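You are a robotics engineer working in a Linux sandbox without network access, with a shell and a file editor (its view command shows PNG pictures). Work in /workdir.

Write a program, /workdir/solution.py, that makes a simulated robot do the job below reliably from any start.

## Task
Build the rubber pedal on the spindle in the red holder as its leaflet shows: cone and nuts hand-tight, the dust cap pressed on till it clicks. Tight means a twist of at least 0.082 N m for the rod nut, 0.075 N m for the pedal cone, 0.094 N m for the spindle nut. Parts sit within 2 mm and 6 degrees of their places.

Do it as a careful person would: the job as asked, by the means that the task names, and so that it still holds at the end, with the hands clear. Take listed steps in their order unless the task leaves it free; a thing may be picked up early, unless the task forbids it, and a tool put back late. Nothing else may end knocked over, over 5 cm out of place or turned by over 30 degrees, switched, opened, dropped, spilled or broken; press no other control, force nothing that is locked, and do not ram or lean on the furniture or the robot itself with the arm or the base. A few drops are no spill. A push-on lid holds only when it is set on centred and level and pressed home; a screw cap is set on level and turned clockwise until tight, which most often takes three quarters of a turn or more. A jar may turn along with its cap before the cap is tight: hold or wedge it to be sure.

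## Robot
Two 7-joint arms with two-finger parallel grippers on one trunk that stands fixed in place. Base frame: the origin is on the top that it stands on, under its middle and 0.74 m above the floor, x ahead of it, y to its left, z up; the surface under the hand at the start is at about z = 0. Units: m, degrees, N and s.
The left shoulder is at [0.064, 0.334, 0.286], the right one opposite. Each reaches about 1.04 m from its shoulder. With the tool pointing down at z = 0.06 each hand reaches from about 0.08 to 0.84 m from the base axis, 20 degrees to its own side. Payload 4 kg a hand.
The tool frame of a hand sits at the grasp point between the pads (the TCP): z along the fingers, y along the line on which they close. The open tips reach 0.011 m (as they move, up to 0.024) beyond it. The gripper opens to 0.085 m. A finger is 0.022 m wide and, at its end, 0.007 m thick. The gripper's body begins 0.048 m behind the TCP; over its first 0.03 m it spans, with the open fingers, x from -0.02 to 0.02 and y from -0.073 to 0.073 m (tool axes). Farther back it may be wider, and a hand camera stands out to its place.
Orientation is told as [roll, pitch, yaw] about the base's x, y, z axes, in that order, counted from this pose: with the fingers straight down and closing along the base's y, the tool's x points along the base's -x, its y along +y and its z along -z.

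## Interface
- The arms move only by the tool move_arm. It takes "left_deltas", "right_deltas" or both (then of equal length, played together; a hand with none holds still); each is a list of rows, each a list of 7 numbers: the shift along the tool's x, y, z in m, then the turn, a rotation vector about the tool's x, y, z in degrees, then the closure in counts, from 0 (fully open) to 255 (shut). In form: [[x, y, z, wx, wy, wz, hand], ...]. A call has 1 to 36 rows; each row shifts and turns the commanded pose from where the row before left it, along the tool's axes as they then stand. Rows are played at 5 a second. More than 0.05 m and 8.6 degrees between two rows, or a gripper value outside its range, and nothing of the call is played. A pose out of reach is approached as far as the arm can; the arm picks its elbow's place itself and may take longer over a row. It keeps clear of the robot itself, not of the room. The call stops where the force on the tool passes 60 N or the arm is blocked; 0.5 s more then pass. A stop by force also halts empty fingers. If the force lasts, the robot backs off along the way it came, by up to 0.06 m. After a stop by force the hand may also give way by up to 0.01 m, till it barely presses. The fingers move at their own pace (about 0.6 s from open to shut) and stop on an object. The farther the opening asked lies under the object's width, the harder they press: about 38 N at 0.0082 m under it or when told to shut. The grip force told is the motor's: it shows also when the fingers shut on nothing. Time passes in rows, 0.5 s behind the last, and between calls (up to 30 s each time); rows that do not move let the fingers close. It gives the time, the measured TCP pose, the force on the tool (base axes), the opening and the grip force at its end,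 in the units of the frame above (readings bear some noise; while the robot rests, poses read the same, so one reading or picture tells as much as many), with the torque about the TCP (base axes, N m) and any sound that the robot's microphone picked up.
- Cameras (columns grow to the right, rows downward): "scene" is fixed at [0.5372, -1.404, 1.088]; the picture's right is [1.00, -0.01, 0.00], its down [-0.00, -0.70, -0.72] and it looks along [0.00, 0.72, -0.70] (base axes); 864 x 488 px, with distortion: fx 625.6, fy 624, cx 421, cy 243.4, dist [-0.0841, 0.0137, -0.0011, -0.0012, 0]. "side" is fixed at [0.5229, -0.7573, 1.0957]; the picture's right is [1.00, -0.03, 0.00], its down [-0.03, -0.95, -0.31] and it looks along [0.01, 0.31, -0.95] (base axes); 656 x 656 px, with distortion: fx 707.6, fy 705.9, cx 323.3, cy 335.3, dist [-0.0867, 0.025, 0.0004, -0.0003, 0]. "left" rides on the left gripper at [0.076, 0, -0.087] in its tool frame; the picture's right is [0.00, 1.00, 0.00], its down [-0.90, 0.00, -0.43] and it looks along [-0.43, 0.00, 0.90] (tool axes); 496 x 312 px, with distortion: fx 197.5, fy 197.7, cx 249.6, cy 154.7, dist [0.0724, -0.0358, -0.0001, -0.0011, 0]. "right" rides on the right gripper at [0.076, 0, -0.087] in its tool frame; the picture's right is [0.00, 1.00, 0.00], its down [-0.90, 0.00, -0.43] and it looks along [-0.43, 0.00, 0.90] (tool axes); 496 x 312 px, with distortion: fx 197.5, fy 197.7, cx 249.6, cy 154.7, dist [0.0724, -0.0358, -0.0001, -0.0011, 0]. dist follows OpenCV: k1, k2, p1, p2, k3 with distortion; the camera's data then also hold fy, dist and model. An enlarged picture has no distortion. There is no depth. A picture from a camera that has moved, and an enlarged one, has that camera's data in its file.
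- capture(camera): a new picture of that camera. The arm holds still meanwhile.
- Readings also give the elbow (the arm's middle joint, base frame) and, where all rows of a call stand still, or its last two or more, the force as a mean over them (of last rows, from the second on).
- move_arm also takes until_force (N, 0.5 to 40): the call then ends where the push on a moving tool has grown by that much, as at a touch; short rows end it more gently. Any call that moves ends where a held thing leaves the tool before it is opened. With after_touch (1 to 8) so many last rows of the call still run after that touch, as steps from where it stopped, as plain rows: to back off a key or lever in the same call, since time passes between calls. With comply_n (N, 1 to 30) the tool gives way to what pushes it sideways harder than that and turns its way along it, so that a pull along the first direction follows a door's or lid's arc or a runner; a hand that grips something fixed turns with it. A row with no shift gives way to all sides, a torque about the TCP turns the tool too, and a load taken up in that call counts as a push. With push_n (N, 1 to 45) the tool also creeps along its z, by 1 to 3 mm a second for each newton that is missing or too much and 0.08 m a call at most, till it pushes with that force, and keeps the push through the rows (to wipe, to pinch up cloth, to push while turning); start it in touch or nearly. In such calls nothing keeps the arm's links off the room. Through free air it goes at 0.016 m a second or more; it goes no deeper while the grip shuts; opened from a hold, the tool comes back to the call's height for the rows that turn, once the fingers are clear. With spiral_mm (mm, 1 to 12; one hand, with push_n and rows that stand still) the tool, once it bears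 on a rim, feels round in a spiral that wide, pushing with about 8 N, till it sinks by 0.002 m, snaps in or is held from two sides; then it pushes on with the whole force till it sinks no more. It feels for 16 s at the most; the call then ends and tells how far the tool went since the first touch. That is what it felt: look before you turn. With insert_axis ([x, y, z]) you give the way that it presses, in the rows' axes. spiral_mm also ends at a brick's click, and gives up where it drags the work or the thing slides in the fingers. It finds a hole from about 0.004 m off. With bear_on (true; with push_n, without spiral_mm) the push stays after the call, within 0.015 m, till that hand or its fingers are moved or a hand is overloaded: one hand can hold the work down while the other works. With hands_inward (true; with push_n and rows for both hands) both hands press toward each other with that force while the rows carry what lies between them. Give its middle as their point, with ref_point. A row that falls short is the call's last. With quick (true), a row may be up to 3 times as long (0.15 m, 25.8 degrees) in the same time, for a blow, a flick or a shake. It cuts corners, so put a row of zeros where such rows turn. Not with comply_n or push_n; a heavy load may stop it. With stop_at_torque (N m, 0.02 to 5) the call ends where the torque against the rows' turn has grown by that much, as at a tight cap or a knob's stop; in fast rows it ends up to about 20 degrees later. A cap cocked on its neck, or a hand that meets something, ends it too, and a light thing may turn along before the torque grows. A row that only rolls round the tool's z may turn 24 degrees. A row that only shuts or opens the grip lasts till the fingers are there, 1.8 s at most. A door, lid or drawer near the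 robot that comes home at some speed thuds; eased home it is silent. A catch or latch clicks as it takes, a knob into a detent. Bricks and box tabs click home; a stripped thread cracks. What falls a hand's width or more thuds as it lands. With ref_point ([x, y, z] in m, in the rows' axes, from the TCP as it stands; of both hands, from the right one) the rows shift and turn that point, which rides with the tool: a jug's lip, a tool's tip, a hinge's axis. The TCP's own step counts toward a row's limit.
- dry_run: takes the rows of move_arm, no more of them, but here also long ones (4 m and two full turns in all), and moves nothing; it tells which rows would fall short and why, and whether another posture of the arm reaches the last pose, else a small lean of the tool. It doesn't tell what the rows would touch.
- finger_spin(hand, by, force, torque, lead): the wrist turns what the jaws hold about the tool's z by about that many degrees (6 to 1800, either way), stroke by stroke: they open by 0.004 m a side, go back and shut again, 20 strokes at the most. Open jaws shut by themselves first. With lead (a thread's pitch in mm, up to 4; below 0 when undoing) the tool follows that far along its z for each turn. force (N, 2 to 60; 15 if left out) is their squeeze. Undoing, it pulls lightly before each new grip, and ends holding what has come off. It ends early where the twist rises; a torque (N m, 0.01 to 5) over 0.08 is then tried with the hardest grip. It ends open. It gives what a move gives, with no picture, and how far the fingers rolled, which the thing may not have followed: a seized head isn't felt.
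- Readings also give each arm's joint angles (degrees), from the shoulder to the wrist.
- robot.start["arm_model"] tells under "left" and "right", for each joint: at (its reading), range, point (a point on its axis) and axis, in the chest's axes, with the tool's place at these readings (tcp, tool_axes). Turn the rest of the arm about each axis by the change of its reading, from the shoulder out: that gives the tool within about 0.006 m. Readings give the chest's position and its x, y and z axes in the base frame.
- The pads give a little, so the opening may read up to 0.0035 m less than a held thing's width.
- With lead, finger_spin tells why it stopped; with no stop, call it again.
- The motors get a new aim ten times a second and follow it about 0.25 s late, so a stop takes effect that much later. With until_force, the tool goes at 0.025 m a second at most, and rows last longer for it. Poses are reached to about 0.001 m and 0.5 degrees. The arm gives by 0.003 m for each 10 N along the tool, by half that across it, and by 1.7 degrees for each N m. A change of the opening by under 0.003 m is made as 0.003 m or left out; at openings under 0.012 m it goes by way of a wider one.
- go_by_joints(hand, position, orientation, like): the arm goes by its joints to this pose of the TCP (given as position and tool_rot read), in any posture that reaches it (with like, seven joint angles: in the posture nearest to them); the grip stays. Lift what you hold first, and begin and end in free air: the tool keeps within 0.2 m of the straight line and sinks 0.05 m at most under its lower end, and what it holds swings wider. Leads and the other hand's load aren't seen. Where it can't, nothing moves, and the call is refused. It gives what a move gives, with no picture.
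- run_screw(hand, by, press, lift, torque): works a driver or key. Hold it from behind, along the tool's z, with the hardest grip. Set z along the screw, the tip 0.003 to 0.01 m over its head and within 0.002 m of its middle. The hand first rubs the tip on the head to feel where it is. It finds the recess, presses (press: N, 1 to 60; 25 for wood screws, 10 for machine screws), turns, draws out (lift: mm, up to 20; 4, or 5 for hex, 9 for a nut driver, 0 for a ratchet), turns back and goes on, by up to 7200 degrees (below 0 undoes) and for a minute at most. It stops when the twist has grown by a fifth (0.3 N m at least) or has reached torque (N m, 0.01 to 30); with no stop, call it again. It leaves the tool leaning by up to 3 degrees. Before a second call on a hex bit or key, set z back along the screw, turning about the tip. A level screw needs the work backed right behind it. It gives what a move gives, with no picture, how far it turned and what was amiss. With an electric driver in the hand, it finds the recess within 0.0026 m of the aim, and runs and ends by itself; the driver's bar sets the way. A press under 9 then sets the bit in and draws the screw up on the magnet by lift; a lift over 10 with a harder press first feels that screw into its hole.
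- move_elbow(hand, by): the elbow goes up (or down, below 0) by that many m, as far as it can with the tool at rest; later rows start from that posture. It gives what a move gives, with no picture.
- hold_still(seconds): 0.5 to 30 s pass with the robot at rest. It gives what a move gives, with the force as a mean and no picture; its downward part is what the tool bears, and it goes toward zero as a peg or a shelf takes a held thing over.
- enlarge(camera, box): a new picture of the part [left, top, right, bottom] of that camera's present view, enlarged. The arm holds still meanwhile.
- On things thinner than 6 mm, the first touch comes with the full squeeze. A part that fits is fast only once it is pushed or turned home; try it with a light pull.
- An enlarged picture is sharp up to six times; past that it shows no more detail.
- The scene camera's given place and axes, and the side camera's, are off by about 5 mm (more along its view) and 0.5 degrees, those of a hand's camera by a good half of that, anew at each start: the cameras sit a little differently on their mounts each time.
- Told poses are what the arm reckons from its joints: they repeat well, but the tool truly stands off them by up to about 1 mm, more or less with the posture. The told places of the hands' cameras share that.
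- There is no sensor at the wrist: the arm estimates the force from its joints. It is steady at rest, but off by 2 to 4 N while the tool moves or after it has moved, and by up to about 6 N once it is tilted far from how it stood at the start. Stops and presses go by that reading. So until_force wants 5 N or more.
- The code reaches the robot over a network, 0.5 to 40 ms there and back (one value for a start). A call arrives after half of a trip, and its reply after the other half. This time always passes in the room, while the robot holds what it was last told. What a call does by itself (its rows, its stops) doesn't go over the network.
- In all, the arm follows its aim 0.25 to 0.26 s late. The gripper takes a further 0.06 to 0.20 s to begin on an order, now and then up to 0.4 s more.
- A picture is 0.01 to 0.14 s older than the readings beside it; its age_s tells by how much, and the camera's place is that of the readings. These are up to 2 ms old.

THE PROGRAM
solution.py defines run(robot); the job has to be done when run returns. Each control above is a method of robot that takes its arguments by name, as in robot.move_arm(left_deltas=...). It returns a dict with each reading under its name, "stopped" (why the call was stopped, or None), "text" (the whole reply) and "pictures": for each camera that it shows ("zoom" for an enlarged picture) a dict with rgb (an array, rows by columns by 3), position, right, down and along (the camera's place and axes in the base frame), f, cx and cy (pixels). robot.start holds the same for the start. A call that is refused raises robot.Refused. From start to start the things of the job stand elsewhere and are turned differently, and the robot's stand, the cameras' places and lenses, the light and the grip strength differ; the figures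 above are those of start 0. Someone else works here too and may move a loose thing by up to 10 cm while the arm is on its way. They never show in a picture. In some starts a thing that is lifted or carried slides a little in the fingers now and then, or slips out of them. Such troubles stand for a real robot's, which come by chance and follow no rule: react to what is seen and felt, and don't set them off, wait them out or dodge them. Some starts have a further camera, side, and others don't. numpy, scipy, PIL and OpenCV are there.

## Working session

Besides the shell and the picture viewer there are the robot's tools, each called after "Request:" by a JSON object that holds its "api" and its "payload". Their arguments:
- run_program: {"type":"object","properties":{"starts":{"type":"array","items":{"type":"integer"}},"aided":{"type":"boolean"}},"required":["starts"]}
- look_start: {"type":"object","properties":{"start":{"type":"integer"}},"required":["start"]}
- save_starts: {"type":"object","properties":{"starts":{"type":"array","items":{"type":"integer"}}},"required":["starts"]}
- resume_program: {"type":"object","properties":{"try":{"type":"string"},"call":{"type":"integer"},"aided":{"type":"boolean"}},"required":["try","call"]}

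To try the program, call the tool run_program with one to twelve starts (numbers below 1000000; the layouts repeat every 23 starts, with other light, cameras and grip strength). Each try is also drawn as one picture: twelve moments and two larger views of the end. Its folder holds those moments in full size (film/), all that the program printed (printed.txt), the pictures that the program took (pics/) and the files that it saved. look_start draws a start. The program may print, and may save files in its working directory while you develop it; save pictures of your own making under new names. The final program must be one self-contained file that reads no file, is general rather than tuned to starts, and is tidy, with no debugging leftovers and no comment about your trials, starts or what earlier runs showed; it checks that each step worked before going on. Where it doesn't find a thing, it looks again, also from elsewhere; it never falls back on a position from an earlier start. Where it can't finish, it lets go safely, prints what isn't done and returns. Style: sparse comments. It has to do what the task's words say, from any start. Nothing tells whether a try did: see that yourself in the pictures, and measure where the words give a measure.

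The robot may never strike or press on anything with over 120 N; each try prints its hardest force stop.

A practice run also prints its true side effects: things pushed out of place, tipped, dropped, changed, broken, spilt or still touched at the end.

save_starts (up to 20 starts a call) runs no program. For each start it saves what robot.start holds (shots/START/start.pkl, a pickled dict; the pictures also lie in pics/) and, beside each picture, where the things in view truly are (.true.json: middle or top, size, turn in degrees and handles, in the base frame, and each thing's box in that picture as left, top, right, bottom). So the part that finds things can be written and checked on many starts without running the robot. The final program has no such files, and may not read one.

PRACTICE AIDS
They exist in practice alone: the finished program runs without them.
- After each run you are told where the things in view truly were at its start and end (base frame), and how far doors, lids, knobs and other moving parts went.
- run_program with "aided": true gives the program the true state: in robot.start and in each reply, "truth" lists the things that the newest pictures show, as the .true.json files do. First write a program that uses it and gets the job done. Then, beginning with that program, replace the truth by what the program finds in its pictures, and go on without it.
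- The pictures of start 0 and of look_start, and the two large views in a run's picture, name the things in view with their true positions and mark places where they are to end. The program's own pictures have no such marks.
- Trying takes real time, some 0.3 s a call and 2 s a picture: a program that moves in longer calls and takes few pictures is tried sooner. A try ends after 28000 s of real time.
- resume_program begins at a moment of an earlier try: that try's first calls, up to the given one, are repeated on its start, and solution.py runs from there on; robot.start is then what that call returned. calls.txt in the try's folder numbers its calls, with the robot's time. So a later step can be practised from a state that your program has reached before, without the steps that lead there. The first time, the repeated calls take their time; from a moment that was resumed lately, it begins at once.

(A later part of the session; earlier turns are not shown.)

```bash
cd /workdir && ls runs | tail -30 | tr '\n' ' '; echo; grep -hE "^\[[0-9]+\] (T |spin|seated|open roll|grasp)" runs/036_*/log.txt | head -90 | cut -c1-200
```

```text
033_start8 033_start9 034_start24 034_start25 034_start26 034_start27 034_start28 034_start29 034_start30 034_start31 034_start32 034_start33 034_start35 034_start36 035_start23 035_start34 035_start37 035_start38 035_start39 035_start40 035_start41 035_start42 035_start47 035_start48 035_start49 035_start50 036_start11 036_start23 036_start38 036_start40 
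[530] open roll 0.03 False 30.00 0.13
[532] open roll 0.06 False 30.00 0.01
[534] open roll 0.09 False 30.00 0.13
[536] open roll 0.12 False 30.00 0.14
[561] T rod nut {}  turned 15.1 spring 0.0 gap 12.1 tz 0.220 0.090 0.080 0.090 held 0.000 (120.0, 0.119)
[566] T rod nut {}  turned 14.9 spring 0.0 gap 12.1 tz 0.080 -0.080 -0.080 -0.080 held 0.000 (105.0, 0.119)
[571] T rod nut {'stop_at_torque': 0.06} stop turned 0.7 spring 0.0 gap 12.1 tz -0.080 0.080 0.080 0.080 held 0.000 (105.0, 0.119)
[576] T rod nut {'stop_at_torque': 0.09} stop turned 6.2 spring -0.1 gap 12.1 tz 0.070 0.040 0.050 0.050 held -0.010 (99.0, 0.119)
[581] T rod nut {'stop_at_torque': 0.12} stop turned 2.4 spring 0.0 gap 12.1 tz 0.050 0.250 0.250 0.250 held 0.000 (96.0, 0.119)
[602] spin 720.00 5 None [-0.97 -0.52 -1.45] [-180.01   -0.28   -0.41] 19.60
[604] spin 720.00 5 None [-0.87 -1.22 -2.95] [-180.41    0.12   -0.31] 19.60
[606] spin 315.00 4 the twist at the wrist rose to the torque asked for [-0.27 -1.12 -2.95] [-83.31   0.12  -0.11] 19.60
[617] seated (134.0, 0.114)
[622] T rod nut {}  turned 14.7 spring 0.0 gap 12.1 tz 0.260 0.000 0.010 0.010 held -0.010 (120.0, 0.114)
[627] T rod nut {}  turned 15.0 spring 0.5 gap 12.1 tz 0.010 0.070 0.060 0.070 held 0.000 (106.0, 0.114)
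[632] T rod nut {}  turned 14.5 spring 0.0 gap 12.8 tz 0.110 0.070 0.060 -0.040 held 0.110 (95.0, 0.114)
[637] T rod nut {}  turned 15.0 spring 0.1 gap 13.6 tz -0.080 0.200 0.200 0.120 held 0.080 (95.0, 0.114)
[642] T rod nut {}  turned 14.9 spring 0.0 gap 13.6 tz 0.120 0.080 0.090 0.060 held 0.020 (95.0, 0.114)
[647] T rod nut {}  turned 15.4 spring -0.1 gap 12.8 tz 0.050 0.030 0.050 0.090 held -0.060 (98.0, 0.114)
[652] T rod nut {}  turned 14.5 spring 0.3 gap 12.3 tz 0.040 0.150 0.110 0.010 held 0.140 (94.0, 0.114)
[657] T rod nut {}  turned 14.8 spring 0.5 gap 13.6 tz 0.060 0.090 0.080 0.040 held 0.050 (94.0, 0.114)
[662] T rod nut {}  turned 14.8 spring 0.0 gap 13.6 tz 0.040 0.160 0.150 0.120 held 0.040 (94.0, 0.114)
[667] T rod nut {}  turned 15.2 spring 0.0 gap 12.8 tz 0.130 0.110 0.120 0.230 held -0.120 (96.0, 0.114)
[672] T rod nut {}  turned 14.5 spring 0.5 gap 12.3 tz 0.150 0.160 0.150 0.050 held 0.110 (94.0, 0.114)
[689] T rod nut {}  turned 89.7 spring 0.6 gap 13.6 tz 0.140 0.230 0.230 0.120 held 0.110 (82.0, 0.114)
[689] grasp 0.10
[723] open roll 0.03 False 30.00 -0.14
[725] open roll 0.06 True 4.70 -0.01
[727] open roll 0.09 True 26.10 0.07
[729] open roll 0.12 False 30.00 0.06
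[757] T rod nut {}  turned 14.7 spring 0.4 gap 12.1 tz 0.090 0.080 0.090 0.030 held 0.050 (-120.0, 0.119)
[762] T rod nut {}  turned 14.7 spring 0.1 gap 12.1 tz 0.050 -0.030 -0.030 -0.030 held 0.000 (-135.0, 0.119)
[767] T rod nut {'stop_at_torque': 0.06} stop turned 0.8 spring 0.0 gap 12.1 tz -0.030 0.020 0.030 0.030 held -0.010 (-135.0, 0.119)
[772] T rod nut {'stop_at_torque': 0.09} stop turned 3.8 spring 0.0 gap 12.1 tz 0.030 0.230 0.220 0.230 held 0.000 (-139.0, 0.119)
[777] T rod nut {'stop_at_torque': 0.12}  turned 19.8 spring 0.0 gap 12.1 tz 0.230 0.050 0.050 0.090 held -0.040 (-159.0, 0.119)
[797] spin 720.00 5 None [-0.11  0.75 -3.33] [-180.16   -0.33   -0.03] 19.60
[799] spin 720.00 5 None [ 0.59  0.95 -3.13] [-179.86   -0.33   -0.53] 19.10
[801] spin 295.00 4 the twist at the wrist rose to the torque asked for [-0.21  1.15 -3.63] [-70.96  -0.63  -0.33] 19.10
[812] seated (-110.0, 0.114)
[817] T rod nut {}  turned 14.7 spring 0.4 gap 12.1 tz 0.180 0.200 0.200 0.190 held 0.010 (-122.0, 0.114)
[822] T rod nut {}  turned 14.7 spring 0.1 gap 12.8 tz 0.200 0.010 -0.020 -0.090 held 0.100 (-133.0, 0.114)
[827] T rod nut {}  turned 14.9 spring 0.5 gap 13.6 tz -0.030 0.160 0.130 0.030 held 0.130 (-136.0, 0.114)
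[832] T rod nut {}  turned 14.8 spring 0.0 gap 13.6 tz 0.060 0.090 0.090 0.010 held 0.080 (-137.0, 0.114)
[837] T rod nut {}  turned 14.9 spring 0.0 gap 13.2 tz 0.010 0.160 0.160 0.130 held 0.030 (-136.0, 0.114)
[842] T rod nut {}  turned 14.8 spring 0.6 gap 12.1 tz 0.130 0.170 0.160 0.000 held 0.170 (-137.0, 0.114)
[847] T rod nut {}  turned 14.6 spring 0.5 gap 13.2 tz 0.060 0.220 0.220 0.140 held 0.080 (-138.0, 0.114)
[852] T rod nut {}  turned 14.6 spring 0.1 gap 14.1 tz 0.130 0.020 0.000 -0.030 held 0.050 (-139.0, 0.114)
[857] T rod nut {}  turned 15.1 spring 0.0 gap 13.2 tz -0.040 0.020 0.020 0.020 held 0.000 (-138.0, 0.114)
[862] T rod nut {}  turned 14.8 spring 0.0 gap 12.1 tz 0.020 0.190 0.190 0.140 held 0.050 (-139.0, 0.114)
[867] T rod nut {}  turned 14.9 spring 0.0 gap 13.2 tz 0.180 0.100 0.080 -0.010 held 0.110 (-140.0, 0.114)
[883] T rod nut {}  turned 89.8 spring 0.0 gap 13.6 tz 0.150 -0.010 -0.010 -0.050 held 0.040 (-146.0, 0.114)
[883] grasp 0.00
[980] open roll 0.03 True 1.20 -0.15
[982] open roll 0.06 True 4.10 0.13
[984] open roll 0.09 True 2.90 0.21
[986] open roll 0.12 False 30.00 0.12
[1005] T cone {}  turned 15.1 spring 0.0 gap 18.7 tz 0.140 0.160 0.160 0.150 held 0.010 (93.0, 0.123)
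[1010] T cone {}  turned 14.7 spring 0.5 gap 18.7 tz 0.140 0.130 0.140 0.040 held 0.090 (79.0, 0.123)
[1015] T cone {'stop_at_torque': 0.06} stop turned 4.6 spring 0.0 gap 18.7 tz 0.040 0.180 0.180 0.180 held 0.000 (74.0, 0.123)
[1020] T cone {'stop_at_torque': 0.09}  turned 20.0 spring 0.0 gap 18.7 tz 0.150 0.180 0.180 0.180 held 0.000 (54.0, 0.123)
[1025] T cone {'stop_at_torque': 0.12}  turned 20.1 spring 0.0 gap 18.7 tz 0.170 0.240 0.230 0.220 held 0.020 (34.0, 0.123)
[1037] spin 630.00 6 the twist at the wrist rose to the torque asked for [ 0.06 -0.88 -1.23] [-32.7   -0.05   0.02] 28.80
[1049] seated (124.0, 0.121)
[1054] T cone {}  turned 14.7 spring 0.5 gap 18.7 tz 0.060 0.050 0.040 0.020 held 0.030 (113.0, 0.121)
[1059] T cone {}  turned 14.7 spring 0.0 gap 18.7 tz 0.090 0.010 0.010 0.250 held -0.240 (113.0, 0.121)
[1064] T cone {}  turned 15.1 spring 0.0 gap 18.7 tz 0.130 0.190 0.180 -0.020 held 0.210 (111.0, 0.121)
[1069] T cone {}  turned 14.7 spring 0.1 gap 18.7 tz -0.020 0.140 0.080 -0.020 held 0.160 (107.0, 0.121)
[1074] T cone {}  turned 14.8 spring 0.5 gap 18.7 tz -0.010 0.150 0.150 0.150 held 0.000 (107.0, 0.121)
[1079] T cone {}  turned 14.6 spring 0.2 gap 18.7 tz 0.020 0.100 0.100 0.020 held 0.080 (107.0, 0.121)
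[1084] T cone {}  turned 15.1 spring 0.1 gap 18.7 tz 0.070 0.130 0.080 0.070 held 0.060 (107.0, 0.121)
[1089] T cone {}  turned 14.6 spring 0.1 gap 18.7 tz 0.070 -0.010 -0.040 -0.040 held 0.030 (107.0, 0.121)
[1094] T cone {}  turned 15.0 spring 0.0 gap 18.7 tz -0.050 0.140 0.130 0.040 held 0.100 (107.0, 0.121)
[1099] T cone {}  turned 14.9 spring 0.1 gap 18.7 tz 0.060 0.220 0.190 0.090 held 0.130 (107.0, 0.121)
[1104] T cone {}  turned 15.1 spring 0.0 gap 18.7 tz 0.050 0.240 0.250 -0.100 held 0.340 (107.0, 0.121)
[1121] T cone {}  turned 89.8 spring 0.0 gap 18.7 tz 0.140 0.030 0.020 0.020 held 0.010 (107.0, 0.121)
[1121] grasp 0.10
[1227] open roll 0.03 False 30.00 0.17
[1229] open roll 0.06 True 16.50 0.02
[1231] open roll 0.09 True 5.90 -0.05
[1233] open roll 0.12 True 4.90 0.00
[1259] T spindle nut {}  turned 15.4 spring 0.0 gap 12.8 tz 0.120 0.130 0.130 0.140 held -0.010 (-180.0, 0.138)
[1264] T spindle nut {}  turned 14.8 spring 0.0 gap 12.8 tz 0.150 0.010 0.010 0.020 held -0.010 (165.0, 0.138)
[1269] T spindle nut {'stop_at_torque': 0.06} stop turned 18.7 spring 0.0 gap 12.8 tz 0.020 0.090 0.100 0.110 held -0.020 (147.0, 0.138)
[1274] T spindle nut {'stop_at_torque': 0.09} stop turned 11.6 spring -0.1 gap 12.8 tz 0.100 0.080 0.080 0.080 held 0.000 (135.0, 0.138)
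[1279] T spindle nut {'stop_at_torque': 0.12}  turned 20.2 spring 0.0 gap 12.8 tz 0.090 0.000 -0.020 -0.030 held 0.030 (115.0, 0.138)
[1300] spin 720.00 5 None [ 1.33 -0.45 -1.97] [-180.3    -0.1    -0.18] 21.10
[1302] spin 720.00 5 None [ 1.43 -0.55 -3.97] [-179.7    -0.4    -0.48] 21.10
[1304] spin 223.00 4 the twist at the wrist rose to the torque asked for [ 1.23 -0.55 -4.47] [-64.7    0.     0.02] 21.10
[1319] seated (-130.0, 0.133)
[1324] T spindle nut {}  turned 14.7 spring 0.0 gap 13.2 tz 0.130 0.080 0.070 0.060 held 0.020 (-144.0, 0.133)
```

```bash
cd /workdir && grep -h "\] spin" runs/03[0-6]_*/log.txt | sed -E 's/^\[[0-9]+\] spin [0-9.]+ [0-9]+ //; s/\[.*//' | sed -E 's/[0-9.]+/N/g' | sort | uniq -c | sort -rn; cat exp/full.py; cat exp/rdrop.py; cat tidy.py
```

```text
    145 None 
     76 the twist at the wrist rose to the torque asked for 
      4 the grip shut on nothing 
      2 the jaws are shut, and hold nothing 
RESUME=None; UNTIL=17
def run(robot):
    import traceback
    robot=Counted(robot); job=restore(Builder,robot,RESUME) if RESUME else Builder(robot)
    try:
        try:
            if not RESUME: LABEL[0]='pano'; job.prepare(); log('cal',job.camera.correction.p,job.holder.p,job.holder.yaw)
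            every=job.steps; job.steps=lambda:every()[:UNTIL]
            job.build(); print('ALL DONE')
        except (Trouble,robot.Refused) as e: log('GAVE UP',job.done,e,loud=True)
        job.withdraw(); world(job); save(job,'end')
    except Exception as e: log('CRASH',traceback.format_exc()); print('CRASH',repr(e)[:100])
    finally: dump(truth=robot.truth,holder=pk(job.holder))
RESUME=None; UNTIL=17; DROPS=None; RATE=0.35
def run(robot):
    import traceback,random
    rng=random.Random(int(1e5*robot.start['right_position'][0])+SEED)
    robot=Counted(robot); job=restore(Builder,robot,RESUME) if RESUME else Builder(robot)
    first=rng.choice([0,0,8,11])
    drops=set(DROPS) if DROPS is not None else {i for i in range(first,17) if rng.random()<(RATE if first==0 else 0.6)}
    log('DROPS',sorted(drops))
    bring=job.bring; hand=job.hand; play=hand.play; move=hand.move; st=dict(skip=None,armed=False)
    def bringing(place):
        if job.done in drops: drops.remove(job.done); st['skip']=int(rng.random()<0.25)
        try: return bring(place)
        finally: st['skip']=None
    def moving(*a,**k):
        if st['skip'] is not None:
            st['armed']=st['skip']==0; st['skip']-=1
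        return move(*a,**k)
    def playing(rows,**o):
        if not st['armed']: return play(rows,**o)
        st['armed']=False; i=rng.randrange(1,len(rows)); c=closure(job.width+14)
        rows=(rows+hand.rest(3))[:i+3]; rows=rows[:i]+[r[:6]+[c] for r in rows[i:]]
        play(rows); hand.sync(); log('DROP',job.held.kind.name,job.holder.inverse()((hand.pose@job.grip).p),'travel',-st['skip'])
        hand.wait(); play(hand.rest(1)); raise Trouble('induced drop')
    job.bring=bringing; hand.move=moving; hand.play=playing
    try:
        try:
            if not RESUME: LABEL[0]='pano'; job.prepare(); log('cal',job.camera.correction.p,job.holder.p,job.holder.yaw)
            every=job.steps; job.steps=lambda:every()[:UNTIL]
            job.build(); print('ALL DONE')
        except (Trouble,robot.Refused) as e: log('GAVE UP',job.done,e,loud=True)
        job.withdraw(); world(job); save(job,'end')
    except Exception as e: log('CRASH',traceback.format_exc()); print('CRASH',repr(e)[:100])
    finally: dump(truth=robot.truth,holder=pk(job.holder))
SEED=2
"""Builds the final solution.py from src/, without the development log calls."""
import ast, glob, re, sys
text=''.join(open(f).read() for f in sorted(glob.glob('/workdir/src/*.py')))
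lines=[l for l in text.split('\n') if not re.match(r'\s*(if [^:]*(\[1:\])?: )?log\(',l)]
text='\n'.join(lines).replace('except (Trouble, self.robot.Refused) as trouble:','except (Trouble, self.robot.Refused):')
tree=ast.parse(text)
assert not re.search(r'(?<![.\w])log\(',text)
for f in ast.walk(tree):
    if isinstance(f,ast.FunctionDef):
        names=[n for n in ast.walk(f) if isinstance(n,ast.Name)]
        un={n.id for n in names if isinstance(n.ctx,ast.Store)}-{n.id for n in names if isinstance(n.ctx,ast.Load)}-{'_'}
        un|={a.arg for a in f.args.args}-{n.id for n in names}-{'self'}
        if un: print('unused in',f.name,un)
words=re.findall(r'\w+',text)
for n in ast.walk(tree):
    name=n.name if isinstance(n,(ast.FunctionDef,ast.ClassDef)) else n.attr if isinstance(n,ast.Attribute) and isinstance(n.ctx,ast.Store) else n.id if isinstance(n,ast.Name) and isinstance(n.ctx,ast.Store) else None
    if name and words.count(name)<2 and not name.startswith('__'): print('once:',name)
print(len(lines),'lines; longest',max(map(len,lines)),'; over 140:',sum(len(l)>140 for l in lines))
open(sys.argv[1] if len(sys.argv)>1 else '/workdir/solution.py','w').write(text)
```

```bash
cd /workdir && grep -rh -iE "too hard|hardest" runs/*/log.txt runs/*/printed.txt 2>/dev/null | cut -c1-420 | head -20; grep -l "finger_spin" exp/*.py; grep -h "finger_spin" exp/e*.py | cut -c1-220
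```

```text
[571] spin 550.00 5 it turns too hard, or the strokes slip, at about 0.15 N m [ 0.22 -0.29 -1.35] [-201.56   -0.6     0.5 ] 28.80
[573] spin 237.00 4 it turns too hard, or the strokes slip, at about 0.15 N m [ 0.22 -0.19 -1.05] [-75.36   0.     0.3 ] 28.80
[645] spin 680.00 6 it turns too hard, or the strokes slip, at about 0.13 N m [ 0.35 -0.65  0.74] [-151.26    0.6    -0.  ] 20.90
exp/dev.py
exp/e10.py
exp/e11.py
exp/e13.py
exp/e17.py
exp/e7.py
exp/e8.py
exp/e9.py
            o=hand.read(robot.finger_spin(hand='right',by=by,lead=1.0,torque=torque)); hand.sync()
            o=hand.read(robot.finger_spin(hand='right',by=by,lead=1.0,torque=torque)); hand.sync()
            o=hand.read(robot.finger_spin(hand='right',by=180,lead=1.0,torque=tq)); hand.sync()
        hand.read(robot.finger_spin(hand='right',by=360,lead=1.,torque=0.05)); hand.sync(); job.rise(); job.locate(part)
            o=hand.read(robot.finger_spin(hand='right',by=360,lead=1.0,torque=0.1)); hand.sync()
            o=hand.read(robot.finger_spin(hand='right',by=by,lead=1.0,torque=torque)); hand.sync()
            o=hand.read(robot.finger_spin(hand='right',by=by,lead=1.0,torque=torque)); hand.sync()
```

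```bash
cd /workdir && grep -hE "\] inspect (rod nut|cone|spindle nut)" runs/03[05]_*/log.txt | sed -E 's/^\[[0-9]+\] inspect //' | python3 -c "
import sys,re,numpy as np,collections
d=collections.defaultdict(list)
for l in sys.stdin:
    m=re.match(r'(.*?) \[(.*?)\] (\S+) (\S+)',l); d[m[1]].append([*map(float,m[2].split()),float(m[4])])
for k,v in d.items():
    v=np.array(v); print(k,len(v),np.sort(v[:,2]).round(1))
"
```

```text
rod nut 88 [-3.8 -3.  -2.2 -2.1 -1.7 -1.6 -1.4 -1.4 -1.4 -1.3 -1.2 -1.1 -1.1 -1.
 -1.  -1.  -1.  -0.9 -0.9 -0.9 -0.8 -0.8 -0.8 -0.7 -0.7 -0.7 -0.6 -0.6
 -0.6 -0.6 -0.6 -0.6 -0.5 -0.5 -0.4 -0.4 -0.4 -0.4 -0.3 -0.3 -0.2 -0.2
 -0.2 -0.2 -0.1 -0.1 -0.  -0.   0.   0.   0.   0.   0.1  0.1  0.2  0.2
  0.2  0.2  0.3  0.3  0.3  0.4  0.4  0.5  0.6  0.6  0.6  0.6  0.6  0.7
  0.7  0.7  0.7  0.8  0.8  0.8  1.   1.1  1.2  1.4  2.   2.5  2.9  4.3
  5.3  6.2  7.4 12.7]
cone 30 [-1.2 -0.8 -0.8 -0.8 -0.5 -0.5 -0.4 -0.4 -0.4 -0.3 -0.3 -0.3 -0.2 -0.2
 -0.2 -0.2 -0.2 -0.1 -0.1 -0.1  0.   0.   0.   0.1  0.1  0.3  0.3  0.4
  0.7  1.1]
spindle nut 27 [-2.4 -1.6 -1.4 -1.2 -1.1 -1.1 -1.1 -1.1 -1.  -0.9 -0.9 -0.8 -0.8 -0.7
 -0.6 -0.6 -0.4 -0.3  0.1  2.3  2.6  2.6  2.8  3.   4.6  5.1  5.2]
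```

```bash
cd /workdir && grep -rn -E "\] spin" runs/0[01]*/log.txt runs/02*/log.txt 2>/dev/null | grep -v " None " | cut -c1-220 | sed -E 's/runs\///' | head -50
```

```text
015_start0/log.txt:8:[336] spin 720 301.00 4 30.30 the twist at the wrist rose to the torque asked for [-72.6  -0.8   0.2] [-0.05  1.84 -0.12]
015_start0/log.txt:145:[516] spin 720 28.00 2 29.80 the grip shut on nothing [-40.64  13.9    5.6 ] [-1.92  3.11  0.6 ]
016_start0/log.txt:7:[542] spin 720 295.00 4 28.80 the twist at the wrist rose to the torque asked for [-67.2   0.1  -0.4] [-0.21  0.29 -0.53] 28.80
016_start0/log.txt:82:[617] spin 720 672.00 6 54.90 the twist at the wrist rose to the torque asked for [-112.22   -0.4    -0.1 ] [0.36 0.85 0.95] 21.30
024_start0/log.txt:73:[388] spin 22.00 2 the twist at the wrist rose to the torque asked for [ 0.83 -0.71  1.18] [-32.15   0.2    0.4 ] 19.20
024_start0/log.txt:74:[390] spin 32.00 2 the twist at the wrist rose to the torque asked for [ 1.03 -1.61  0.28] [18.95 -0.3   0.1 ] 21.30
024_start0/log.txt:95:[433] spin 31.00 2 the twist at the wrist rose to the torque asked for [-0.92  0.85 -0.42] [23.62 -0.6  -0.3 ] 19.20
024_start0/log.txt:96:[435] spin 44.00 2 the twist at the wrist rose to the torque asked for [-0.12 -0.05  0.08] [-48.98  -0.2   -0.  ] 21.30
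024_start0/log.txt:155:[541] spin 346.00 4 the twist at the wrist rose to the torque asked for [-0.18  0.82 -1.6 ] [-125.26   -0.1    -0.4 ] 28.50
024_start0/log.txt:156:[543] spin 2.00 2 the twist at the wrist rose to the torque asked for [-0.38  0.22  0.7 ] [-10.56  -0.1   -0.1 ] 28.80
025_start0/log.txt:34:[617] spin 681.00 6 the twist at the wrist rose to the torque asked for [-0.03  0.23 -0.02] [-147.96    1.1    -0.6 ] 20.50
025_start0/log.txt:35:[619] spin 2.00 2 the twist at the wrist rose to the torque asked for [-0.13  0.03 -0.02] [-12.56  -0.2    0.2 ] 21.30
026_start1/log.txt:273:[453] spin 32.00 2 the twist at the wrist rose to the torque asked for [-0.53  0.53  0.13] [11.03 -0.5  -0.  ] 19.10
026_start1/log.txt:274:[455] spin 1.00 2 the twist at the wrist rose to the torque asked for [0.27 1.33 2.43] [-5.47 -0.1   0.2 ] 20.30
026_start1/log.txt:300:[502] spin 32.00 2 the twist at the wrist rose to the torque asked for [-0.53 -0.31 -0.18] [12.43 -0.1   0.2 ] 19.10
026_start1/log.txt:301:[504] spin 2.00 2 the twist at the wrist rose to the torque asked for [0.17 0.59 0.62] [-8.67  0.1  -0.1 ] 20.70
026_start1/log.txt:372:[600] spin 346.00 4 the twist at the wrist rose to the torque asked for [-0.13 -1.17 -0.23] [-123.44    0.2    -0.3 ] 28.50
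026_start1/log.txt:373:[602] spin 2.00 2 the twist at the wrist rose to the torque asked for [ 0.57  1.33 -0.13] [-11.14  -0.    -0.1 ] 28.90
026_start1/log.txt:420:[672] spin 680.00 6 the twist at the wrist rose to the torque asked for [-0.92 -0.18 -0.44] [-147.77   -0.7    -0.1 ] 20.30
026_start1/log.txt:421:[674] spin 2.00 2 the twist at the wrist rose to the torque asked for [ 0.38  1.22 -0.74] [-11.47  -0.1    0.3 ] 21.10
026_start11/log.txt:253:[413] spin 22.00 2 the twist at the wrist rose to the torque asked for [-1.16 -1.28  1.14] [-36.36   0.     0.4 ] 19.60
026_start11/log.txt:254:[415] spin 52.00 2 the twist at the wrist rose to the torque asked for [-0.46  0.12  0.04] [-6.56  0.2   0.3 ] 21.60
026_start11/log.txt:280:[460] spin 11.00 2 the twist at the wrist rose to the torque asked for [-0.57 -0.32  2.34] [-28.36  -0.     0.3 ] 19.60
026_start11/log.txt:281:[462] spin 22.00 2 the twist at the wrist rose to the torque asked for [-0.37 -0.72  1.74] [-32.86   0.2    0.3 ] 21.60
026_start11/log.txt:353:[571] spin 550.00 5 it turns too hard, or the strokes slip, at about 0.15 N m [ 0.22 -0.29 -1.35] [-201.56   -0.6     0.5 ] 28.80
026_start11/log.txt:354:[573] spin 237.00 4 it turns too hard, or the strokes slip, at about 0.15 N m [ 0.22 -0.19 -1.05] [-75.36   0.     0.3 ] 28.80
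026_start11/log.txt:355:[575] spin 237.00 4 the twist at the wrist rose to the torque asked for [ 0.12 -0.29 -1.25] [-75.76  -0.3    0.4 ] 28.80
026_start11/log.txt:356:[577] spin 534.00 6 the twist at the wrist rose to the torque asked for [ 0.22 -0.09  0.85] [-148.66   -0.1     0.6 ] 28.80
026_start11/log.txt:405:[645] spin 680.00 6 it turns too hard, or the strokes slip, at about 0.13 N m [ 0.35 -0.65  0.74] [-151.26    0.6    -0.  ] 20.90
026_start11/log.txt:406:[647] spin 2.00 2 the twist at the wrist rose to the torque asked for [ 0.05 -0.85  0.64] [-17.36  -0.     0.2 ] 21.10
026_start11/log.txt:407:[649] spin 12.00 2 the twist at the wrist rose to the torque asked for [ 0.15 -0.45  0.84] [-22.06   0.1   -0.  ] 22.40
026_start3/log.txt:249:[405] spin 12.00 2 the twist at the wrist rose to the torque asked for [-0.32 -1.13  1.36] [-24.89   0.3    0.2 ] 19.10
026_start3/log.txt:250:[407] spin 32.00 2 the twist at the wrist rose to the torque asked for [-1.42 -2.03  0.36] [21.61  0.    0.7 ] 21.20
026_start3/log.txt:276:[451] spin 22.00 2 the twist at the wrist rose to the torque asked for [-0.65  0.37  0.66] [-33.13  -0.6   -0.2 ] 19.10
026_start3/log.txt:277:[453] spin 42.00 2 the twist at the wrist rose to the torque asked for [ 0.25 -0.03  0.26] [8.27 0.5  0.  ] 21.20
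026_start3/log.txt:348:[554] spin 346.00 4 the twist at the wrist rose to the torque asked for [-0.13 -0.45  1.68] [-126.69   -0.8     0.2 ] 28.80
026_start3/log.txt:349:[556] spin 2.00 2 the twist at the wrist rose to the torque asked for [-0.43 -0.75  2.28] [-8.39 -0.3   0.5 ] 28.30
026_start3/log.txt:396:[624] spin 681.00 6 the twist at the wrist rose to the torque asked for [-0.08 -0.65 -1.54] [-147.     0.2   -0.4] 20.40
026_start3/log.txt:397:[626] spin 3.00 2 the twist at the wrist rose to the torque asked for [ 0.02 -0.15 -1.34] [-11.    0.   -0.1] 21.20
026_start4/log.txt:255:[412] spin 42.00 2 the twist at the wrist rose to the torque asked for [-1.21 -1.31 -2.09] [10.23 -0.1   0.1 ] 19.20
026_start4/log.txt:256:[414] spin 0.00 2 the twist at the wrist rose to the torque asked for [ 0.09 -0.01 -1.09] [-0.87 -0.1   0.1 ] 20.50
026_start6/log.txt:297:[476] spin 12.00 2 the twist at the wrist rose to the torque asked for [0.02 0.57 1.22] [-25.88   0.2    0.1 ] 19.00
026_start6/log.txt:298:[478] spin 31.00 1 the grip shut on nothing [ 9.52 -3.13  7.02] [-26.68  -0.    -1.2 ] 0.00
026_start6/log.txt:299:[480] spin 12.00 2 the twist at the wrist rose to the torque asked for [-0.08 -0.13  0.72] [-18.88   0.5   -0.  ] 20.40
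026_start6/log.txt:300:[482] spin 1.00 2 the twist at the wrist rose to the torque asked for [-0.38  0.47  0.92] [-9.38 -0.   -0.  ] 20.10
026_start6/log.txt:327:[526] spin 22.00 2 the twist at the wrist rose to the torque asked for [ 0.52 -1.1   0.72] [-29.68  -0.3    0.3 ] 19.00
026_start6/log.txt:328:[528] spin 32.00 2 the twist at the wrist rose to the torque asked for [0.82 1.2  0.52] [23.52  0.1   0.  ] 21.10
026_start6/log.txt:399:[639] spin 347.00 4 the twist at the wrist rose to the torque asked for [ 0.56 -0.13 -0.12] [-122.88   -0.4    -0.4 ] 28.60
026_start6/log.txt:400:[641] spin 2.00 2 the twist at the wrist rose to the torque asked for [ 0.16  0.07 -1.92] [-10.58   0.2    0.1 ] 28.60
026_start6/log.txt:449:[716] spin 680.00 5 the grip shut on nothing [-0.43  0.34  5.83] [-140.67    1.1     1.5 ] 3.10
```

```bash
cd /workdir && grep -E "\] W " runs/036_*/log.txt | cut -c10-200; grep -hA3 -E "grip brass washer" runs/030_start[0-3]*/log.txt | grep -E "grip|gap" | head -8; grep -h -A8 "grip brass washer" runs/030_*/log.txt | grep "\] gap" | head
```

```text
start11/log.txt:[113] W 0 2 11 ok gap 16.1 15.6 sq 1.1 z 0.1 0.1 1.7 f 3.4 3.4 4.7 [-10.1   0.2   0.1]
start11/log.txt:[132] W 2 10 11 FAIL gap 7.7 7.7 sq 0.0 z -0.1 -0.2 1.9 f 1.5 4.6 6.3 [-10.    0.1   0.2]
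start11/log.txt:[153] W 2 2 11 ok gap 16.7 16.1 sq 1.5 z 0.2 0.1 0.7 f 2.2 4.6 4.5 [-9.9  0.4 -0.3]
start11/log.txt:[169] W -8 10 11 FAIL gap 7.3 7.3 sq 0.0 z -0.5 -0.5 1.5 f 3.2 3.2 8.4 [-9.9  0.5  0. ]
start11/log.txt:[188] W -8 2 11 FAIL gap 16.7 15.6 sq 3.8 z 0.1 0.1 0.8 f 1.4 1.4 8.2 [-10.   -0.1  -0.2]
start11/log.txt:[208] W 0 2 6 ok gap 15.6 15.6 sq 0.5 z 0.2 0.2 1.6 f 1.0 1.0 2.0 [-10.1  -0.1   0.2]
start11/log.txt:[226] W 4 2 6 FAIL gap 16.7 14.7 sq 3.8 z 0.1 0.0 0.7 f 2.8 9.7 9.2 [-9.9 -0.1  0. ]
start11/log.txt:[241] W -15 3 6 FAIL gap 17.2 15.2 sq 3.7 z 0.0 0.0 0.4 f 1.2 1.2 15.9 [-10.1  -0.    0. ]
start11/log.txt:[259] W 2 4 6 FAIL gap 13.6 12.8 sq 1.0 z -0.3 -0.3 0.1 f 2.6 5.0 5.5 [-9.7  0.1 -0.1]
start11/log.txt:[278] W 2 2 11 ok gap 16.7 15.6 sq 1.8 z 0.5 0.4 1.0 f 3.3 6.0 5.9 [-10.2   0.2   0.1]
start23/log.txt:[113] W 0 2 11 ok gap 16.3 16.0 sq 0.8 z 0.0 0.0 1.7 f 1.5 1.5 3.4 [-15.    0.3  -0.1]
start23/log.txt:[130] W 2 10 11 FAIL gap 8.3 8.3 sq 0.0 z -0.3 -0.4 1.3 f 2.3 5.7 9.2 [-14.6   0.2   0. ]
start23/log.txt:[149] W 2 2 11 ok gap 15.6 15.1 sq 0.0 z -0.3 -0.3 1.2 f 1.2 4.2 7.0 [-14.9  -0.1   0.3]
start23/log.txt:[167] W -8 10 11 FAIL gap 2.4 2.4 sq 1.2 z -0.3 -0.3 1.5 f 2.1 2.1 9.1 [-15.2   0.1  -0.1]
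start23/log.txt:[186] W -8 2 11 ok gap 15.6 15.6 sq 0.0 z 0.3 0.3 2.0 f 1.9 1.9 1.5 [-15.    0.5   0.1]
start23/log.txt:[206] W 0 2 6 ok gap 16.0 15.6 sq 1.5 z -0.1 -0.1 1.6 f 2.3 2.3 4.1 [-15.1   0.1  -0. ]
start23/log.txt:[226] W 4 2 6 ok gap 15.6 15.6 sq 0.1 z 0.0 -0.1 1.8 f 1.4 8.0 1.6 [-14.8   0.3  -0.2]
start23/log.txt:[242] W -15 3 6 FAIL gap 9.2 9.2 sq 0.0 z -0.1 -0.1 1.4 f 0.8 0.8 15.8 [-19.8   0.4   0. ]
start23/log.txt:[265] W 2 4 6 ok gap 13.9 13.6 sq 0.1 z 0.1 0.1 2.1 f 2.9 5.5 2.3 [-20.    0.2  -0.1]
start23/log.txt:[285] W 2 2 11 ok gap 15.6 15.1 sq 0.2 z -0.4 -0.5 1.1 f 0.5 4.1 6.5 [-20.3   0.2   0.2]
start38/log.txt:[112] W 0 2 11 ok gap 15.5 15.5 sq 0.0 z -0.1 -0.1 1.8 f 1.0 1.0 2.3 [-14.9   0.1   0.1]
start38/log.txt:[129] W 2 10 11 FAIL gap 6.9 6.9 sq 0.0 z -0.2 -0.2 2.0 f 0.3 3.0 5.4 [-15.    0.2  -0.1]
start38/log.txt:[149] W 2 2 11 ok gap 17.6 17.6 sq 20.4 z 0.0 0.0 0.7 f 1.9 4.1 5.2 [-14.7   0.3  -0. ]
start40/log.txt:[112] W 0 2 11 ok gap 15.5 15.5 sq 0.4 z -0.6 -0.6 0.9 f 2.2 2.2 4.1 [10.1  0.2 -0.1]
start40/log.txt:[129] W 2 10 11 FAIL gap 8.3 8.3 sq 0.6 z -0.4 -0.5 1.6 f 0.4 3.7 6.0 [10.1  0.4 -0.1]
start40/log.txt:[147] W 2 2 11 ok gap 15.5 15.1 sq 0.1 z -0.5 -0.5 1.1 f 1.6 4.5 4.3 [ 9.9  0.2 -0.1]
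start40/log.txt:[164] W -8 10 11 FAIL gap 7.2 7.2 sq 0.4 z -0.9 -0.9 1.0 f 2.9 2.9 7.9 [10.1  0.3  0.2]
start40/log.txt:[183] W -8 2 11 ok gap 15.8 15.8 sq 0.0 z -0.6 -0.6 0.9 f -0.6 -0.6 7.0 [10.  -0.1  0.2]
start40/log.txt:[203] W 0 2 6 ok gap 13.3 15.8 sq 0.0 z -0.3 -0.3 1.5 f -0.1 -0.1 2.2 [ 9.9  0.1 -0.1]
start40/log.txt:[225] W 4 2 6 ok gap 14.4 16.9 sq 1.8 z -0.6 -0.7 0.9 f -0.5 7.1 9.5 [9.6 0.3 0. ]
start40/log.txt:[243] W -15 3 6 FAIL gap 9.7 9.7 sq 2.9 z -0.6 -0.6 1.3 f -0.4 -0.4 12.5 [10.1  0.4 -0.1]
start40/log.txt:[262] W 2 4 6 FAIL gap 13.3 12.2 sq 1.4 z -0.5 -0.6 1.2 f 0.4 4.5 5.6 [ 9.8 -0.3  0.1]
start40/log.txt:[282] W 2 2 11 ok gap 15.5 15.5 sq 0.0 z -0.3 -0.3 1.3 f 1.2 4.2 4.7 [10.1  0.1  0.1]
[595] grip brass washer 5.89 [-15.45   0.    -0.  ] 17.40 room 9.02
[630] grip brass washer 6.07 [-0.36  0.   -0.  ] 17.40 room 9.04
[593] grip brass washer 5.92 [-0.52  0.   -0.  ] 17.40 room 9.04
[601] grip brass washer 6.07 [-0.42 -0.   -0.  ] 17.40 room 9.00
[645] grip brass washer 7.01 [-0.36 -0.   -0.  ] 17.40 room 9.03
[674] grip brass washer 5.37 [ 0.05 -0.   -0.  ] 17.40 room 9.00
[600] gap 17.50 24.60 [ 0.1 -1.7  1.6]
[636] gap 18.00 28.50 [-1.3  1.3 -0.2]
[601] gap 17.90 30.40 [ 1.7 -0.9 -0.7]
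[606] gap 17.50 39.20 [-1.3 -1.1  0.7]
[652] gap 17.90 23.90 [-1.   0.9  0.2]
[679] gap 17.50 20.90 [-2.8 -1.4  0.3]
[626] gap 17.80 17.10 [ 0.6 -0.4 -0.8]
[664] gap 8.50 0.00 [-1.4 -0.2  1.5]
[678] gap 8.90 0.00 [-0.5 -0.4  1.2]
[690] gap 7.00 0.10 [ 0.9 -0.8  2.6]
```

```bash
cd /workdir && cat src/b_vision.py; cat tmp/t66.py; cat tmp/st.py
```

```text
# Cameras and edge models. A model is an array of rows: a point on an edge, then the edge's direction.

def circle(radius, z, centre=(0, 0), n=40):
    a = 2 * np.pi * (np.arange(n) + 0.5) / n
    c, s = np.cos(a), np.sin(a)
    return np.c_[centre[0] + radius * c, centre[1] + radius * s, np.full(n, float(z)), -s, c, np.zeros(n)]


def line(a, b, n=8, margin=0.12):
    a, b = vec(*a), vec(*b)
    return np.c_[a + (b - a) * np.linspace(margin, 1 - margin, n)[:, None], np.tile((b - a) / np.linalg.norm(b - a), (n, 1))]


def polygon(corners, z, spacing=1.5):
    sides = zip(corners, np.roll(corners, -1, 0))
    return np.vstack([line([*a, z], [*b, z], int(np.clip(np.linalg.norm(np.subtract(a, b)) / spacing, 2, 16)))
                      for a, b in sides])


def mirrored(half, z, spacing=1.5):
    return polygon(half + [(x, -y) for x, y in half[::-1]], z, spacing)


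def hexagon(flats, z, centre=(0, 0)):
    return polygon([centre + flats / 3 ** 0.5 * toward(a)[:2] for a in range(30, 390, 60)], z, 1.1)


def oblong(x, y, z, spacing=1.5):
    return polygon([(-x, -y), (x, -y), (x, y), (-x, y)], z, spacing)


def flanks(eye, radius, low, high, centre=(0, 0), n=10):
    """The two outlines of an upright cylinder as seen from eye."""
    away = eye[:2] - centre
    spread = np.degrees(np.arccos(min(1., radius / (np.linalg.norm(away) + 1e-9))))
    if spread < 65:
        return np.zeros((0, 6))
    feet = [centre + radius * toward(bearing(away) + s * spread)[:2] for s in (-1, 1)]
    return np.vstack([line([*f, low], [*f, high], n) for f in feet])


def placed(model, pose):
    return np.c_[pose(model[:, :3]), model[:, 3:] @ pose.R.T]


def sample(image, uv):
    flat = np.asarray(uv, np.float32).reshape(-1, uv.shape[-2], 2)
    out = cv2.remap(image, flat[..., 0], flat[..., 1], cv2.INTER_LINEAR, borderMode=cv2.BORDER_REPLICATE)
    return out.reshape(uv.shape[:-1] + image.shape[2:])


def tone(rgb):
    """The logarithms of the brightness, and of red and of blue over green."""
    r, g, b = np.moveaxis(np.log(rgb + 4.), -1, 0)
    return np.stack([(r + g + b) / 3, r - g, b - g], -1)


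def edge_field(image, floor):
    """Edge directions as doubled angles, with a length near 1 wherever the contrast is well over floor."""
    gx, gy = (cv2.Sobel(image, cv2.CV_32F, *d, scale=1 / 8) for d in ((1, 0), (0, 1)))
    xx, yy, xy = (cv2.transform(product, np.ones((1, 3))) for product in (gx * gx, gy * gy, gx * gy))
    return np.dstack([xx - yy, 2 * xy]) / (xx + yy + floor ** 2)[..., None]


def summits(scores, apart, least):
    """The rows and columns of the peaks, the highest first."""
    peaks = (scores == cv2.dilate(scores, np.ones((apart, apart)))) & (scores >= least)
    return sorted(zip(*np.nonzero(peaks)), key=lambda i: -scores[i])


class View:
    """An undistorted picture with its camera's pose (x right, y down, z along)."""

    def __init__(self, picture, correction):
        self.rgb, self.f, self.centre = picture['rgb'], picture['f'], vec(picture['cx'], picture['cy'])
        self.image = cv2.GaussianBlur(self.rgb.astype(np.float32), (0, 0), 0.8)
        self.size = vec(*self.rgb.shape[1::-1])
        u, _, vt = np.linalg.svd(np.c_[picture['right'], picture['down'], picture['along']])
        self.told = Pose(1000 * vec(*picture['position']), u @ vt)
        self.camera, self.fields = self.told @ correction, {}

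    def project(self, points):
        d = (points - self.camera.p) @ self.camera.R
        return d[..., :2] / np.maximum(d[..., 2:], 1.) * self.f + self.centre

    def on_level(self, uv, z):
        x = (np.asarray(uv, float) - self.centre) / self.f
        ray = np.concatenate([x, np.ones_like(x[..., :1])], -1) @ self.camera.R.T
        return self.camera.p + ray * (z - self.camera.p[2]) / np.minimum(ray[..., 2:], -1e-3)

    def inside(self, uv, border=3):
        return np.all((uv > border) & (uv < self.size - 1 - border), -1)

    def tones(self, points):
        return tone(sample(self.image, self.project(points)))

    def trace(self, model):
        uv = self.project(model[..., :3])
        along = self.project(model[..., :3] + 0.1 * model[..., 3:]) - uv
        return uv, along / (np.linalg.norm(along, axis=-1, keepdims=True) + 1e-9)

    def edges(self, model, reach):
        """The picture's edge next to each model point, the normals, and weights by contrast."""
        uv, along = self.trace(model)
        normal = along[:, ::-1] * [1, -1]
        k = np.arange(-reach - 1.5, reach + 1.6, 0.5)
        across = uv[:, None] + normal[:, None] * k[:, None]
        profile = sum(sample(self.image, across + s * along[:, None]) for s in (-1.5, 0, 1.5)) / 3
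        slope, k = np.linalg.norm(profile[:, 4:] - profile[:, :-4], axis=2) / 2, k[2:-2]
        peak = (slope[:, 1:-1] >= slope[:, 2:]) & (slope[:, 1:-1] > slope[:, :-2])
        merit = peak * np.sqrt(slope[:, 1:-1]) * np.exp(-0.75 * (k[1:-1] / reach) ** 2)
        i, j = np.arange(len(uv)), merit.argmax(1) + 1
        a, b, c = slope[i, j - 1], slope[i, j], slope[i, j + 1]
        offset = k[j] + 0.5 * np.clip(0.5 * (a - c) / np.minimum(a - 2 * b + c, -1e-6), -1, 1)
        weight = peak.any(1) * np.clip((b - 2) / 5, 0, 1) * self.inside(uv)
        return uv + normal * offset[:, None], normal, weight

    def agreement(self, models, blur=1.):
        """How well each of a stack of models lies on edges of the picture, 1 at best."""
        if blur not in self.fields:
            self.fields[blur] = edge_field(cv2.GaussianBlur(self.image, (0, 0), blur), 3. / (1 + blur / 2))
        uv, along = self.trace(models)
        doubled = np.stack([along[..., 1] ** 2 - along[..., 0] ** 2, -2 * along[..., 0] * along[..., 1]], -1)
        return ((sample(self.fields[blur], uv) * doubled).sum(-1) * self.inside(uv)).mean(-1)

    def top_down(self, frame, half, pixel):
        """The picture redrawn on the frame's level: the image, its mask and the place of each pixel."""
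        x, y = np.meshgrid(*(steps(h, pixel) for h in half))
        places = frame(np.dstack([x, y, 0 * x]))
        uv = self.project(places)
        shrink = pixel * self.f / np.linalg.norm(self.camera.p - frame.p)
        image = cv2.GaussianBlur(self.image, (0, 0), shrink / 2) if shrink > 1.3 else self.image
        return sample(image, uv), self.inside(uv, 1), places

    def matches(self, model, frame, half, pixel, yaws, count=1):
        """The poses near the frame at which the top of the model lies best on edges, each with its score."""
        top = model[model[:, 2] == model[0, 2]]
        n = int(np.ceil(np.linalg.norm(top[:, :2], axis=1).max() / pixel))
        image, mask, places = self.top_down(frame @ Pose(top[0, 2] * UP), np.add(half, n * pixel), pixel)
        field = np.float32(edge_field(cv2.GaussianBlur(image, (0, 0), 0.6), 2.5) * mask[..., None])
        scores = []
        for yaw in yaws:
            m = placed(top, Pose([0, 0, 0], about_z(yaw)))
            stencil = np.zeros((2 * n + 1, 2 * n + 1, 2), np.float32)
            cell = np.round(m[:, :2] / pixel).astype(int) + n
            np.add.at(stencil, (cell[:, 1], cell[:, 0]), np.c_[m[:, 4] ** 2 - m[:, 3] ** 2, -2 * m[:, 3] * m[:, 4]])
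            scores.append(cv2.matchTemplate(field, stencil, cv2.TM_CCORR) / len(m))
        best, turns = np.max(scores, 0), np.argmax(scores, 0)
        return [(Pose(places[i + n, j + n] - top[0, 2] * frame.R[:, 2], frame.R @ about_z(yaws[turns[i, j]])), float(best[i, j]))
                for i, j in summits(best, n, min(0.15, best.max()))[:count]]


def fit_edges(views, models_at, spread, reaches=(6, 4, 2.5, 2)):
    """Finds the x, zero to start with and of the given spread, that lays models_at(x) on the views' edges.

    Returns x and the share of model points that lie on an edge.
    """
    spread = np.asarray(spread, float)
    x = np.zeros(len(spread))

    def misses(at, found):
        return np.concatenate([((v.project(m[:, :3]) - f[0]) * f[1]).sum(1) for v, m, f in zip(views, models_at(at), found)])

    for reach in reaches:
        found = [v.edges(m, reach) for v, m in zip(views, models_at(x))]
        contrast = np.concatenate([f[2] for f in found])
        r = misses(x, found)
        J = np.stack([(misses(x + 1e-3 * d, found) - r) / 1e-3 for d in np.eye(len(x))], 1)
        dx = np.zeros(len(x))
        for i in range(8):
            scale = max(reach * 0.7 ** i, 0.35 * reach)
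            w = 0.3 * contrast / (1 + ((r + J @ dx) / scale) ** 2) ** 2
            dx = -np.linalg.solve(J.T @ (J * w[:, None]) + np.diag(spread ** -2.), J.T @ (w * r) + x / spread ** 2)
        x = x + dx
    return x, float(np.mean((contrast > 0.25) & (np.abs(misses(x, found)) < 1.2)))


def fit_pose(views, outline, start, spread, pivot=(0, 0, 0), reaches=(6, 4, 2.5, 2), axes=np.eye(3)):
    """Refines a pose. outline(eye) gives the model; spread limits the shifts along and turns about the axes."""
    models = [outline(start.inverse()(v.camera.p)) for v in views]
    centre = start(pivot)

    def pose_at(x):
        return start.turned(axes @ x[3:], centre).moved(axes @ x[:3])

    x, share = fit_edges(views, lambda at: [placed(m, pose_at(at)) for m in models], np.maximum(spread, 1e-3), reaches)
    return pose_at(x), share


class Camera:
    """The camera on a hand."""

    def __init__(self, hand):
        self.hand, self.lens = hand, hand.robot.start['pictures'][hand.side]
        self.correction = Pose([0, 0, 0])
        self.told = hand.pose.inverse() @ View(self.lens, self.correction).told

    @property
    def mount(self):
        return self.told @ self.correction

    def pixel(self, tool, points):
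        d = (tool @ self.mount).inverse()(points)
        x = d[..., :2] / np.maximum(d[..., 2:], 1.)
        r2 = np.minimum((x * x).sum(-1, keepdims=True), 2.)
        k = self.lens['dist']
        return x * (1 + k[0] * r2 + k[1] * r2 ** 2) * self.lens['f'] + [self.lens['cx'], self.lens['cy']]

    def look(self, points, margin=0., zoom=6.):
        """An enlarged picture that holds the points with a margin round them."""
        points = np.atleast_2d(points)
        size = vec(*self.lens['rgb'].shape[1::-1])
        uv = self.pixel(self.hand.pose, points)
        extra = margin * self.lens['f'] / np.linalg.norm(self.hand.pose(self.mount.p) - points.mean(0))
        half = size / 2 * np.clip(((np.ptp(uv, axis=0) + 2 * extra) / size).max(), 1 / zoom, 1)
        middle = np.clip((uv.min(0) + uv.max(0)) / 2, half, size - half)
        return View(self.enlarged(middle, half), self.correction)

    def enlarged(self, middle, half):
        return self.hand.robot.enlarge(camera=self.hand.side, box=np.r_[middle - half, middle + half].tolist())['pictures']['zoom']

    def panorama(self, f=620.):
        """All that the camera sees ahead of the fingers, pieced together from six enlarged pictures."""
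        size, centre = vec(*self.lens['rgb'].shape[1::-1]), f * vec(1.04, 0.73)
        canvas = np.zeros((int(0.8 * f), int(2.08 * f), 3), np.uint8)
        for middle in itertools.product((0.21, 0.79, 0.5), (0.41, 0.16)):
            tile = self.enlarged(size * middle, size * 0.16)
            scale = f / tile['f']
            shift = centre - scale * vec(tile['cx'], tile['cy'])
            cv2.warpAffine(tile['rgb'], np.c_[scale * np.eye(2), shift], canvas.shape[1::-1], canvas, borderMode=cv2.BORDER_TRANSPARENT)
        return View({**tile, 'rgb': canvas, 'f': f, 'cx': centre[0], 'cy': centre[1]}, self.correction)

    def tool_for(self, eye, angles):
        R = attitude(angles)
        return Pose(eye - R @ self.mount.p, R)
# replays the recorded examinations
from tmp.st import *
import sys
from multiprocessing import Pool
KINDS=G['KINDS']; TRUE=G['TRUE']; C={}
def setup(run,e):
    if run not in C: C.clear(); C[run]=job_at(run+'/state_0.pkl'),load(run)
    j,D=C[run]; j.parts=[]
    for n,p,h,lost in e['parts']:
        q=Part(KINDS[n]); q.pose=Pose(*p); q.home=h and Pose(*h); q.lost=lost; j.parts.append(q)
    V=[View(D[i],Pose(D[i]['cp'],D[i]['cR'])) for i in e['views']]
    return j,V,j.parts[e['i']]
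def one(a):
    run,e=a; j,V,part=setup(run,e); it=iter(V); L=[]; G['log']=lambda *a,**k:L.append((a,k))
    n=[len(V)]
    def ov(*a,**k): n[0]-=1; return n[0]>=0
    j.overlook=ov; j.camera.look=lambda *a,**k:next(it); t0=time.time(); part.stray=True
    out=j.examine(part,e['point']); t=e['truth']; s=f"{run[-2:]}#{e['views'][0]} {part.kind.name[-7:]} "
    if not L: return s+'none',None
    a,k=L[-1]; pose=k['show'][2]; kind=next(x for x in G['looks'](part.kind) if x.outline is k['show'][1]); mid=pose(kind.hull).mean(0)
    s+=f"{a[2][:3]} {a[5]:.2f} z{mid[2]-j.holder.p[2]:.0f} l{pose.lean:.0f} y{pose.yaw:.0f} "+(','.join(f'{v:.2f}'[1:] for v in a[6].values()) if len(a[6])>1 else '')
    if t: s+=f" |t{t['tilt']} d{np.linalg.norm(mid-1000*np.array(t['centre'])):.1f}"
    return s,[draw(v,placed(kind.outline(pose.inverse()(v.camera.p)),pose)) for v in V]
def cases(pat):
    out=[]
    for r in sorted(glob.glob('/workdir/runs/'+pat)):
        run=r.split('/')[-1]; seen=[]
        for e in extra(run)['exams']:
            key=e['point']
            if len(e['views'])>1 and (len(sys.argv)>2 or not any(np.linalg.norm(key-k)<(9 if run[-2:] in("36",) else 3) for k in seen)): seen.append(key); out.append((run,e))
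    return out
if __name__=='__main__':
    A=cases(sys.argv[1])
    if len(sys.argv)>2: A=[a for a in A if f"{a[0][-2:]}#{a[1]['views'][0]}" in sys.argv[2].split(',')]
    with Pool(2) as P: R=P.map(one,A,4)
    print('; '.join(r[0] for r in R))
    if len(sys.argv)>2: sheet([im[30:282,90:406] for r in R if r[1] for im in r[1]],6,scale=0.8,labels=[r[0] for r in R if r[1] for im in r[1]])
# offline job from a saved state
from tmp.sv import *
import os,types
os.makedirs('/tmp/scratch',exist_ok=True); _c=os.getcwd(); os.chdir('/tmp/scratch'); exec(open('/workdir/exp/dev.py').read(),G); os.chdir(_c)
G['PANOS']=False
G['log']=lambda *a,**k:print(*[round(x,2) if isinstance(x,float) else x for x in a])
def job_at(path):
    s=pickle.load(open('/workdir/runs/'+path,'rb')); r=types.SimpleNamespace(start=s['start'])
    j=G['restore'](Builder,r,path); j.hand.pose=Pose(j.hand.aim,attitude(j.hand.angles)); return j
```

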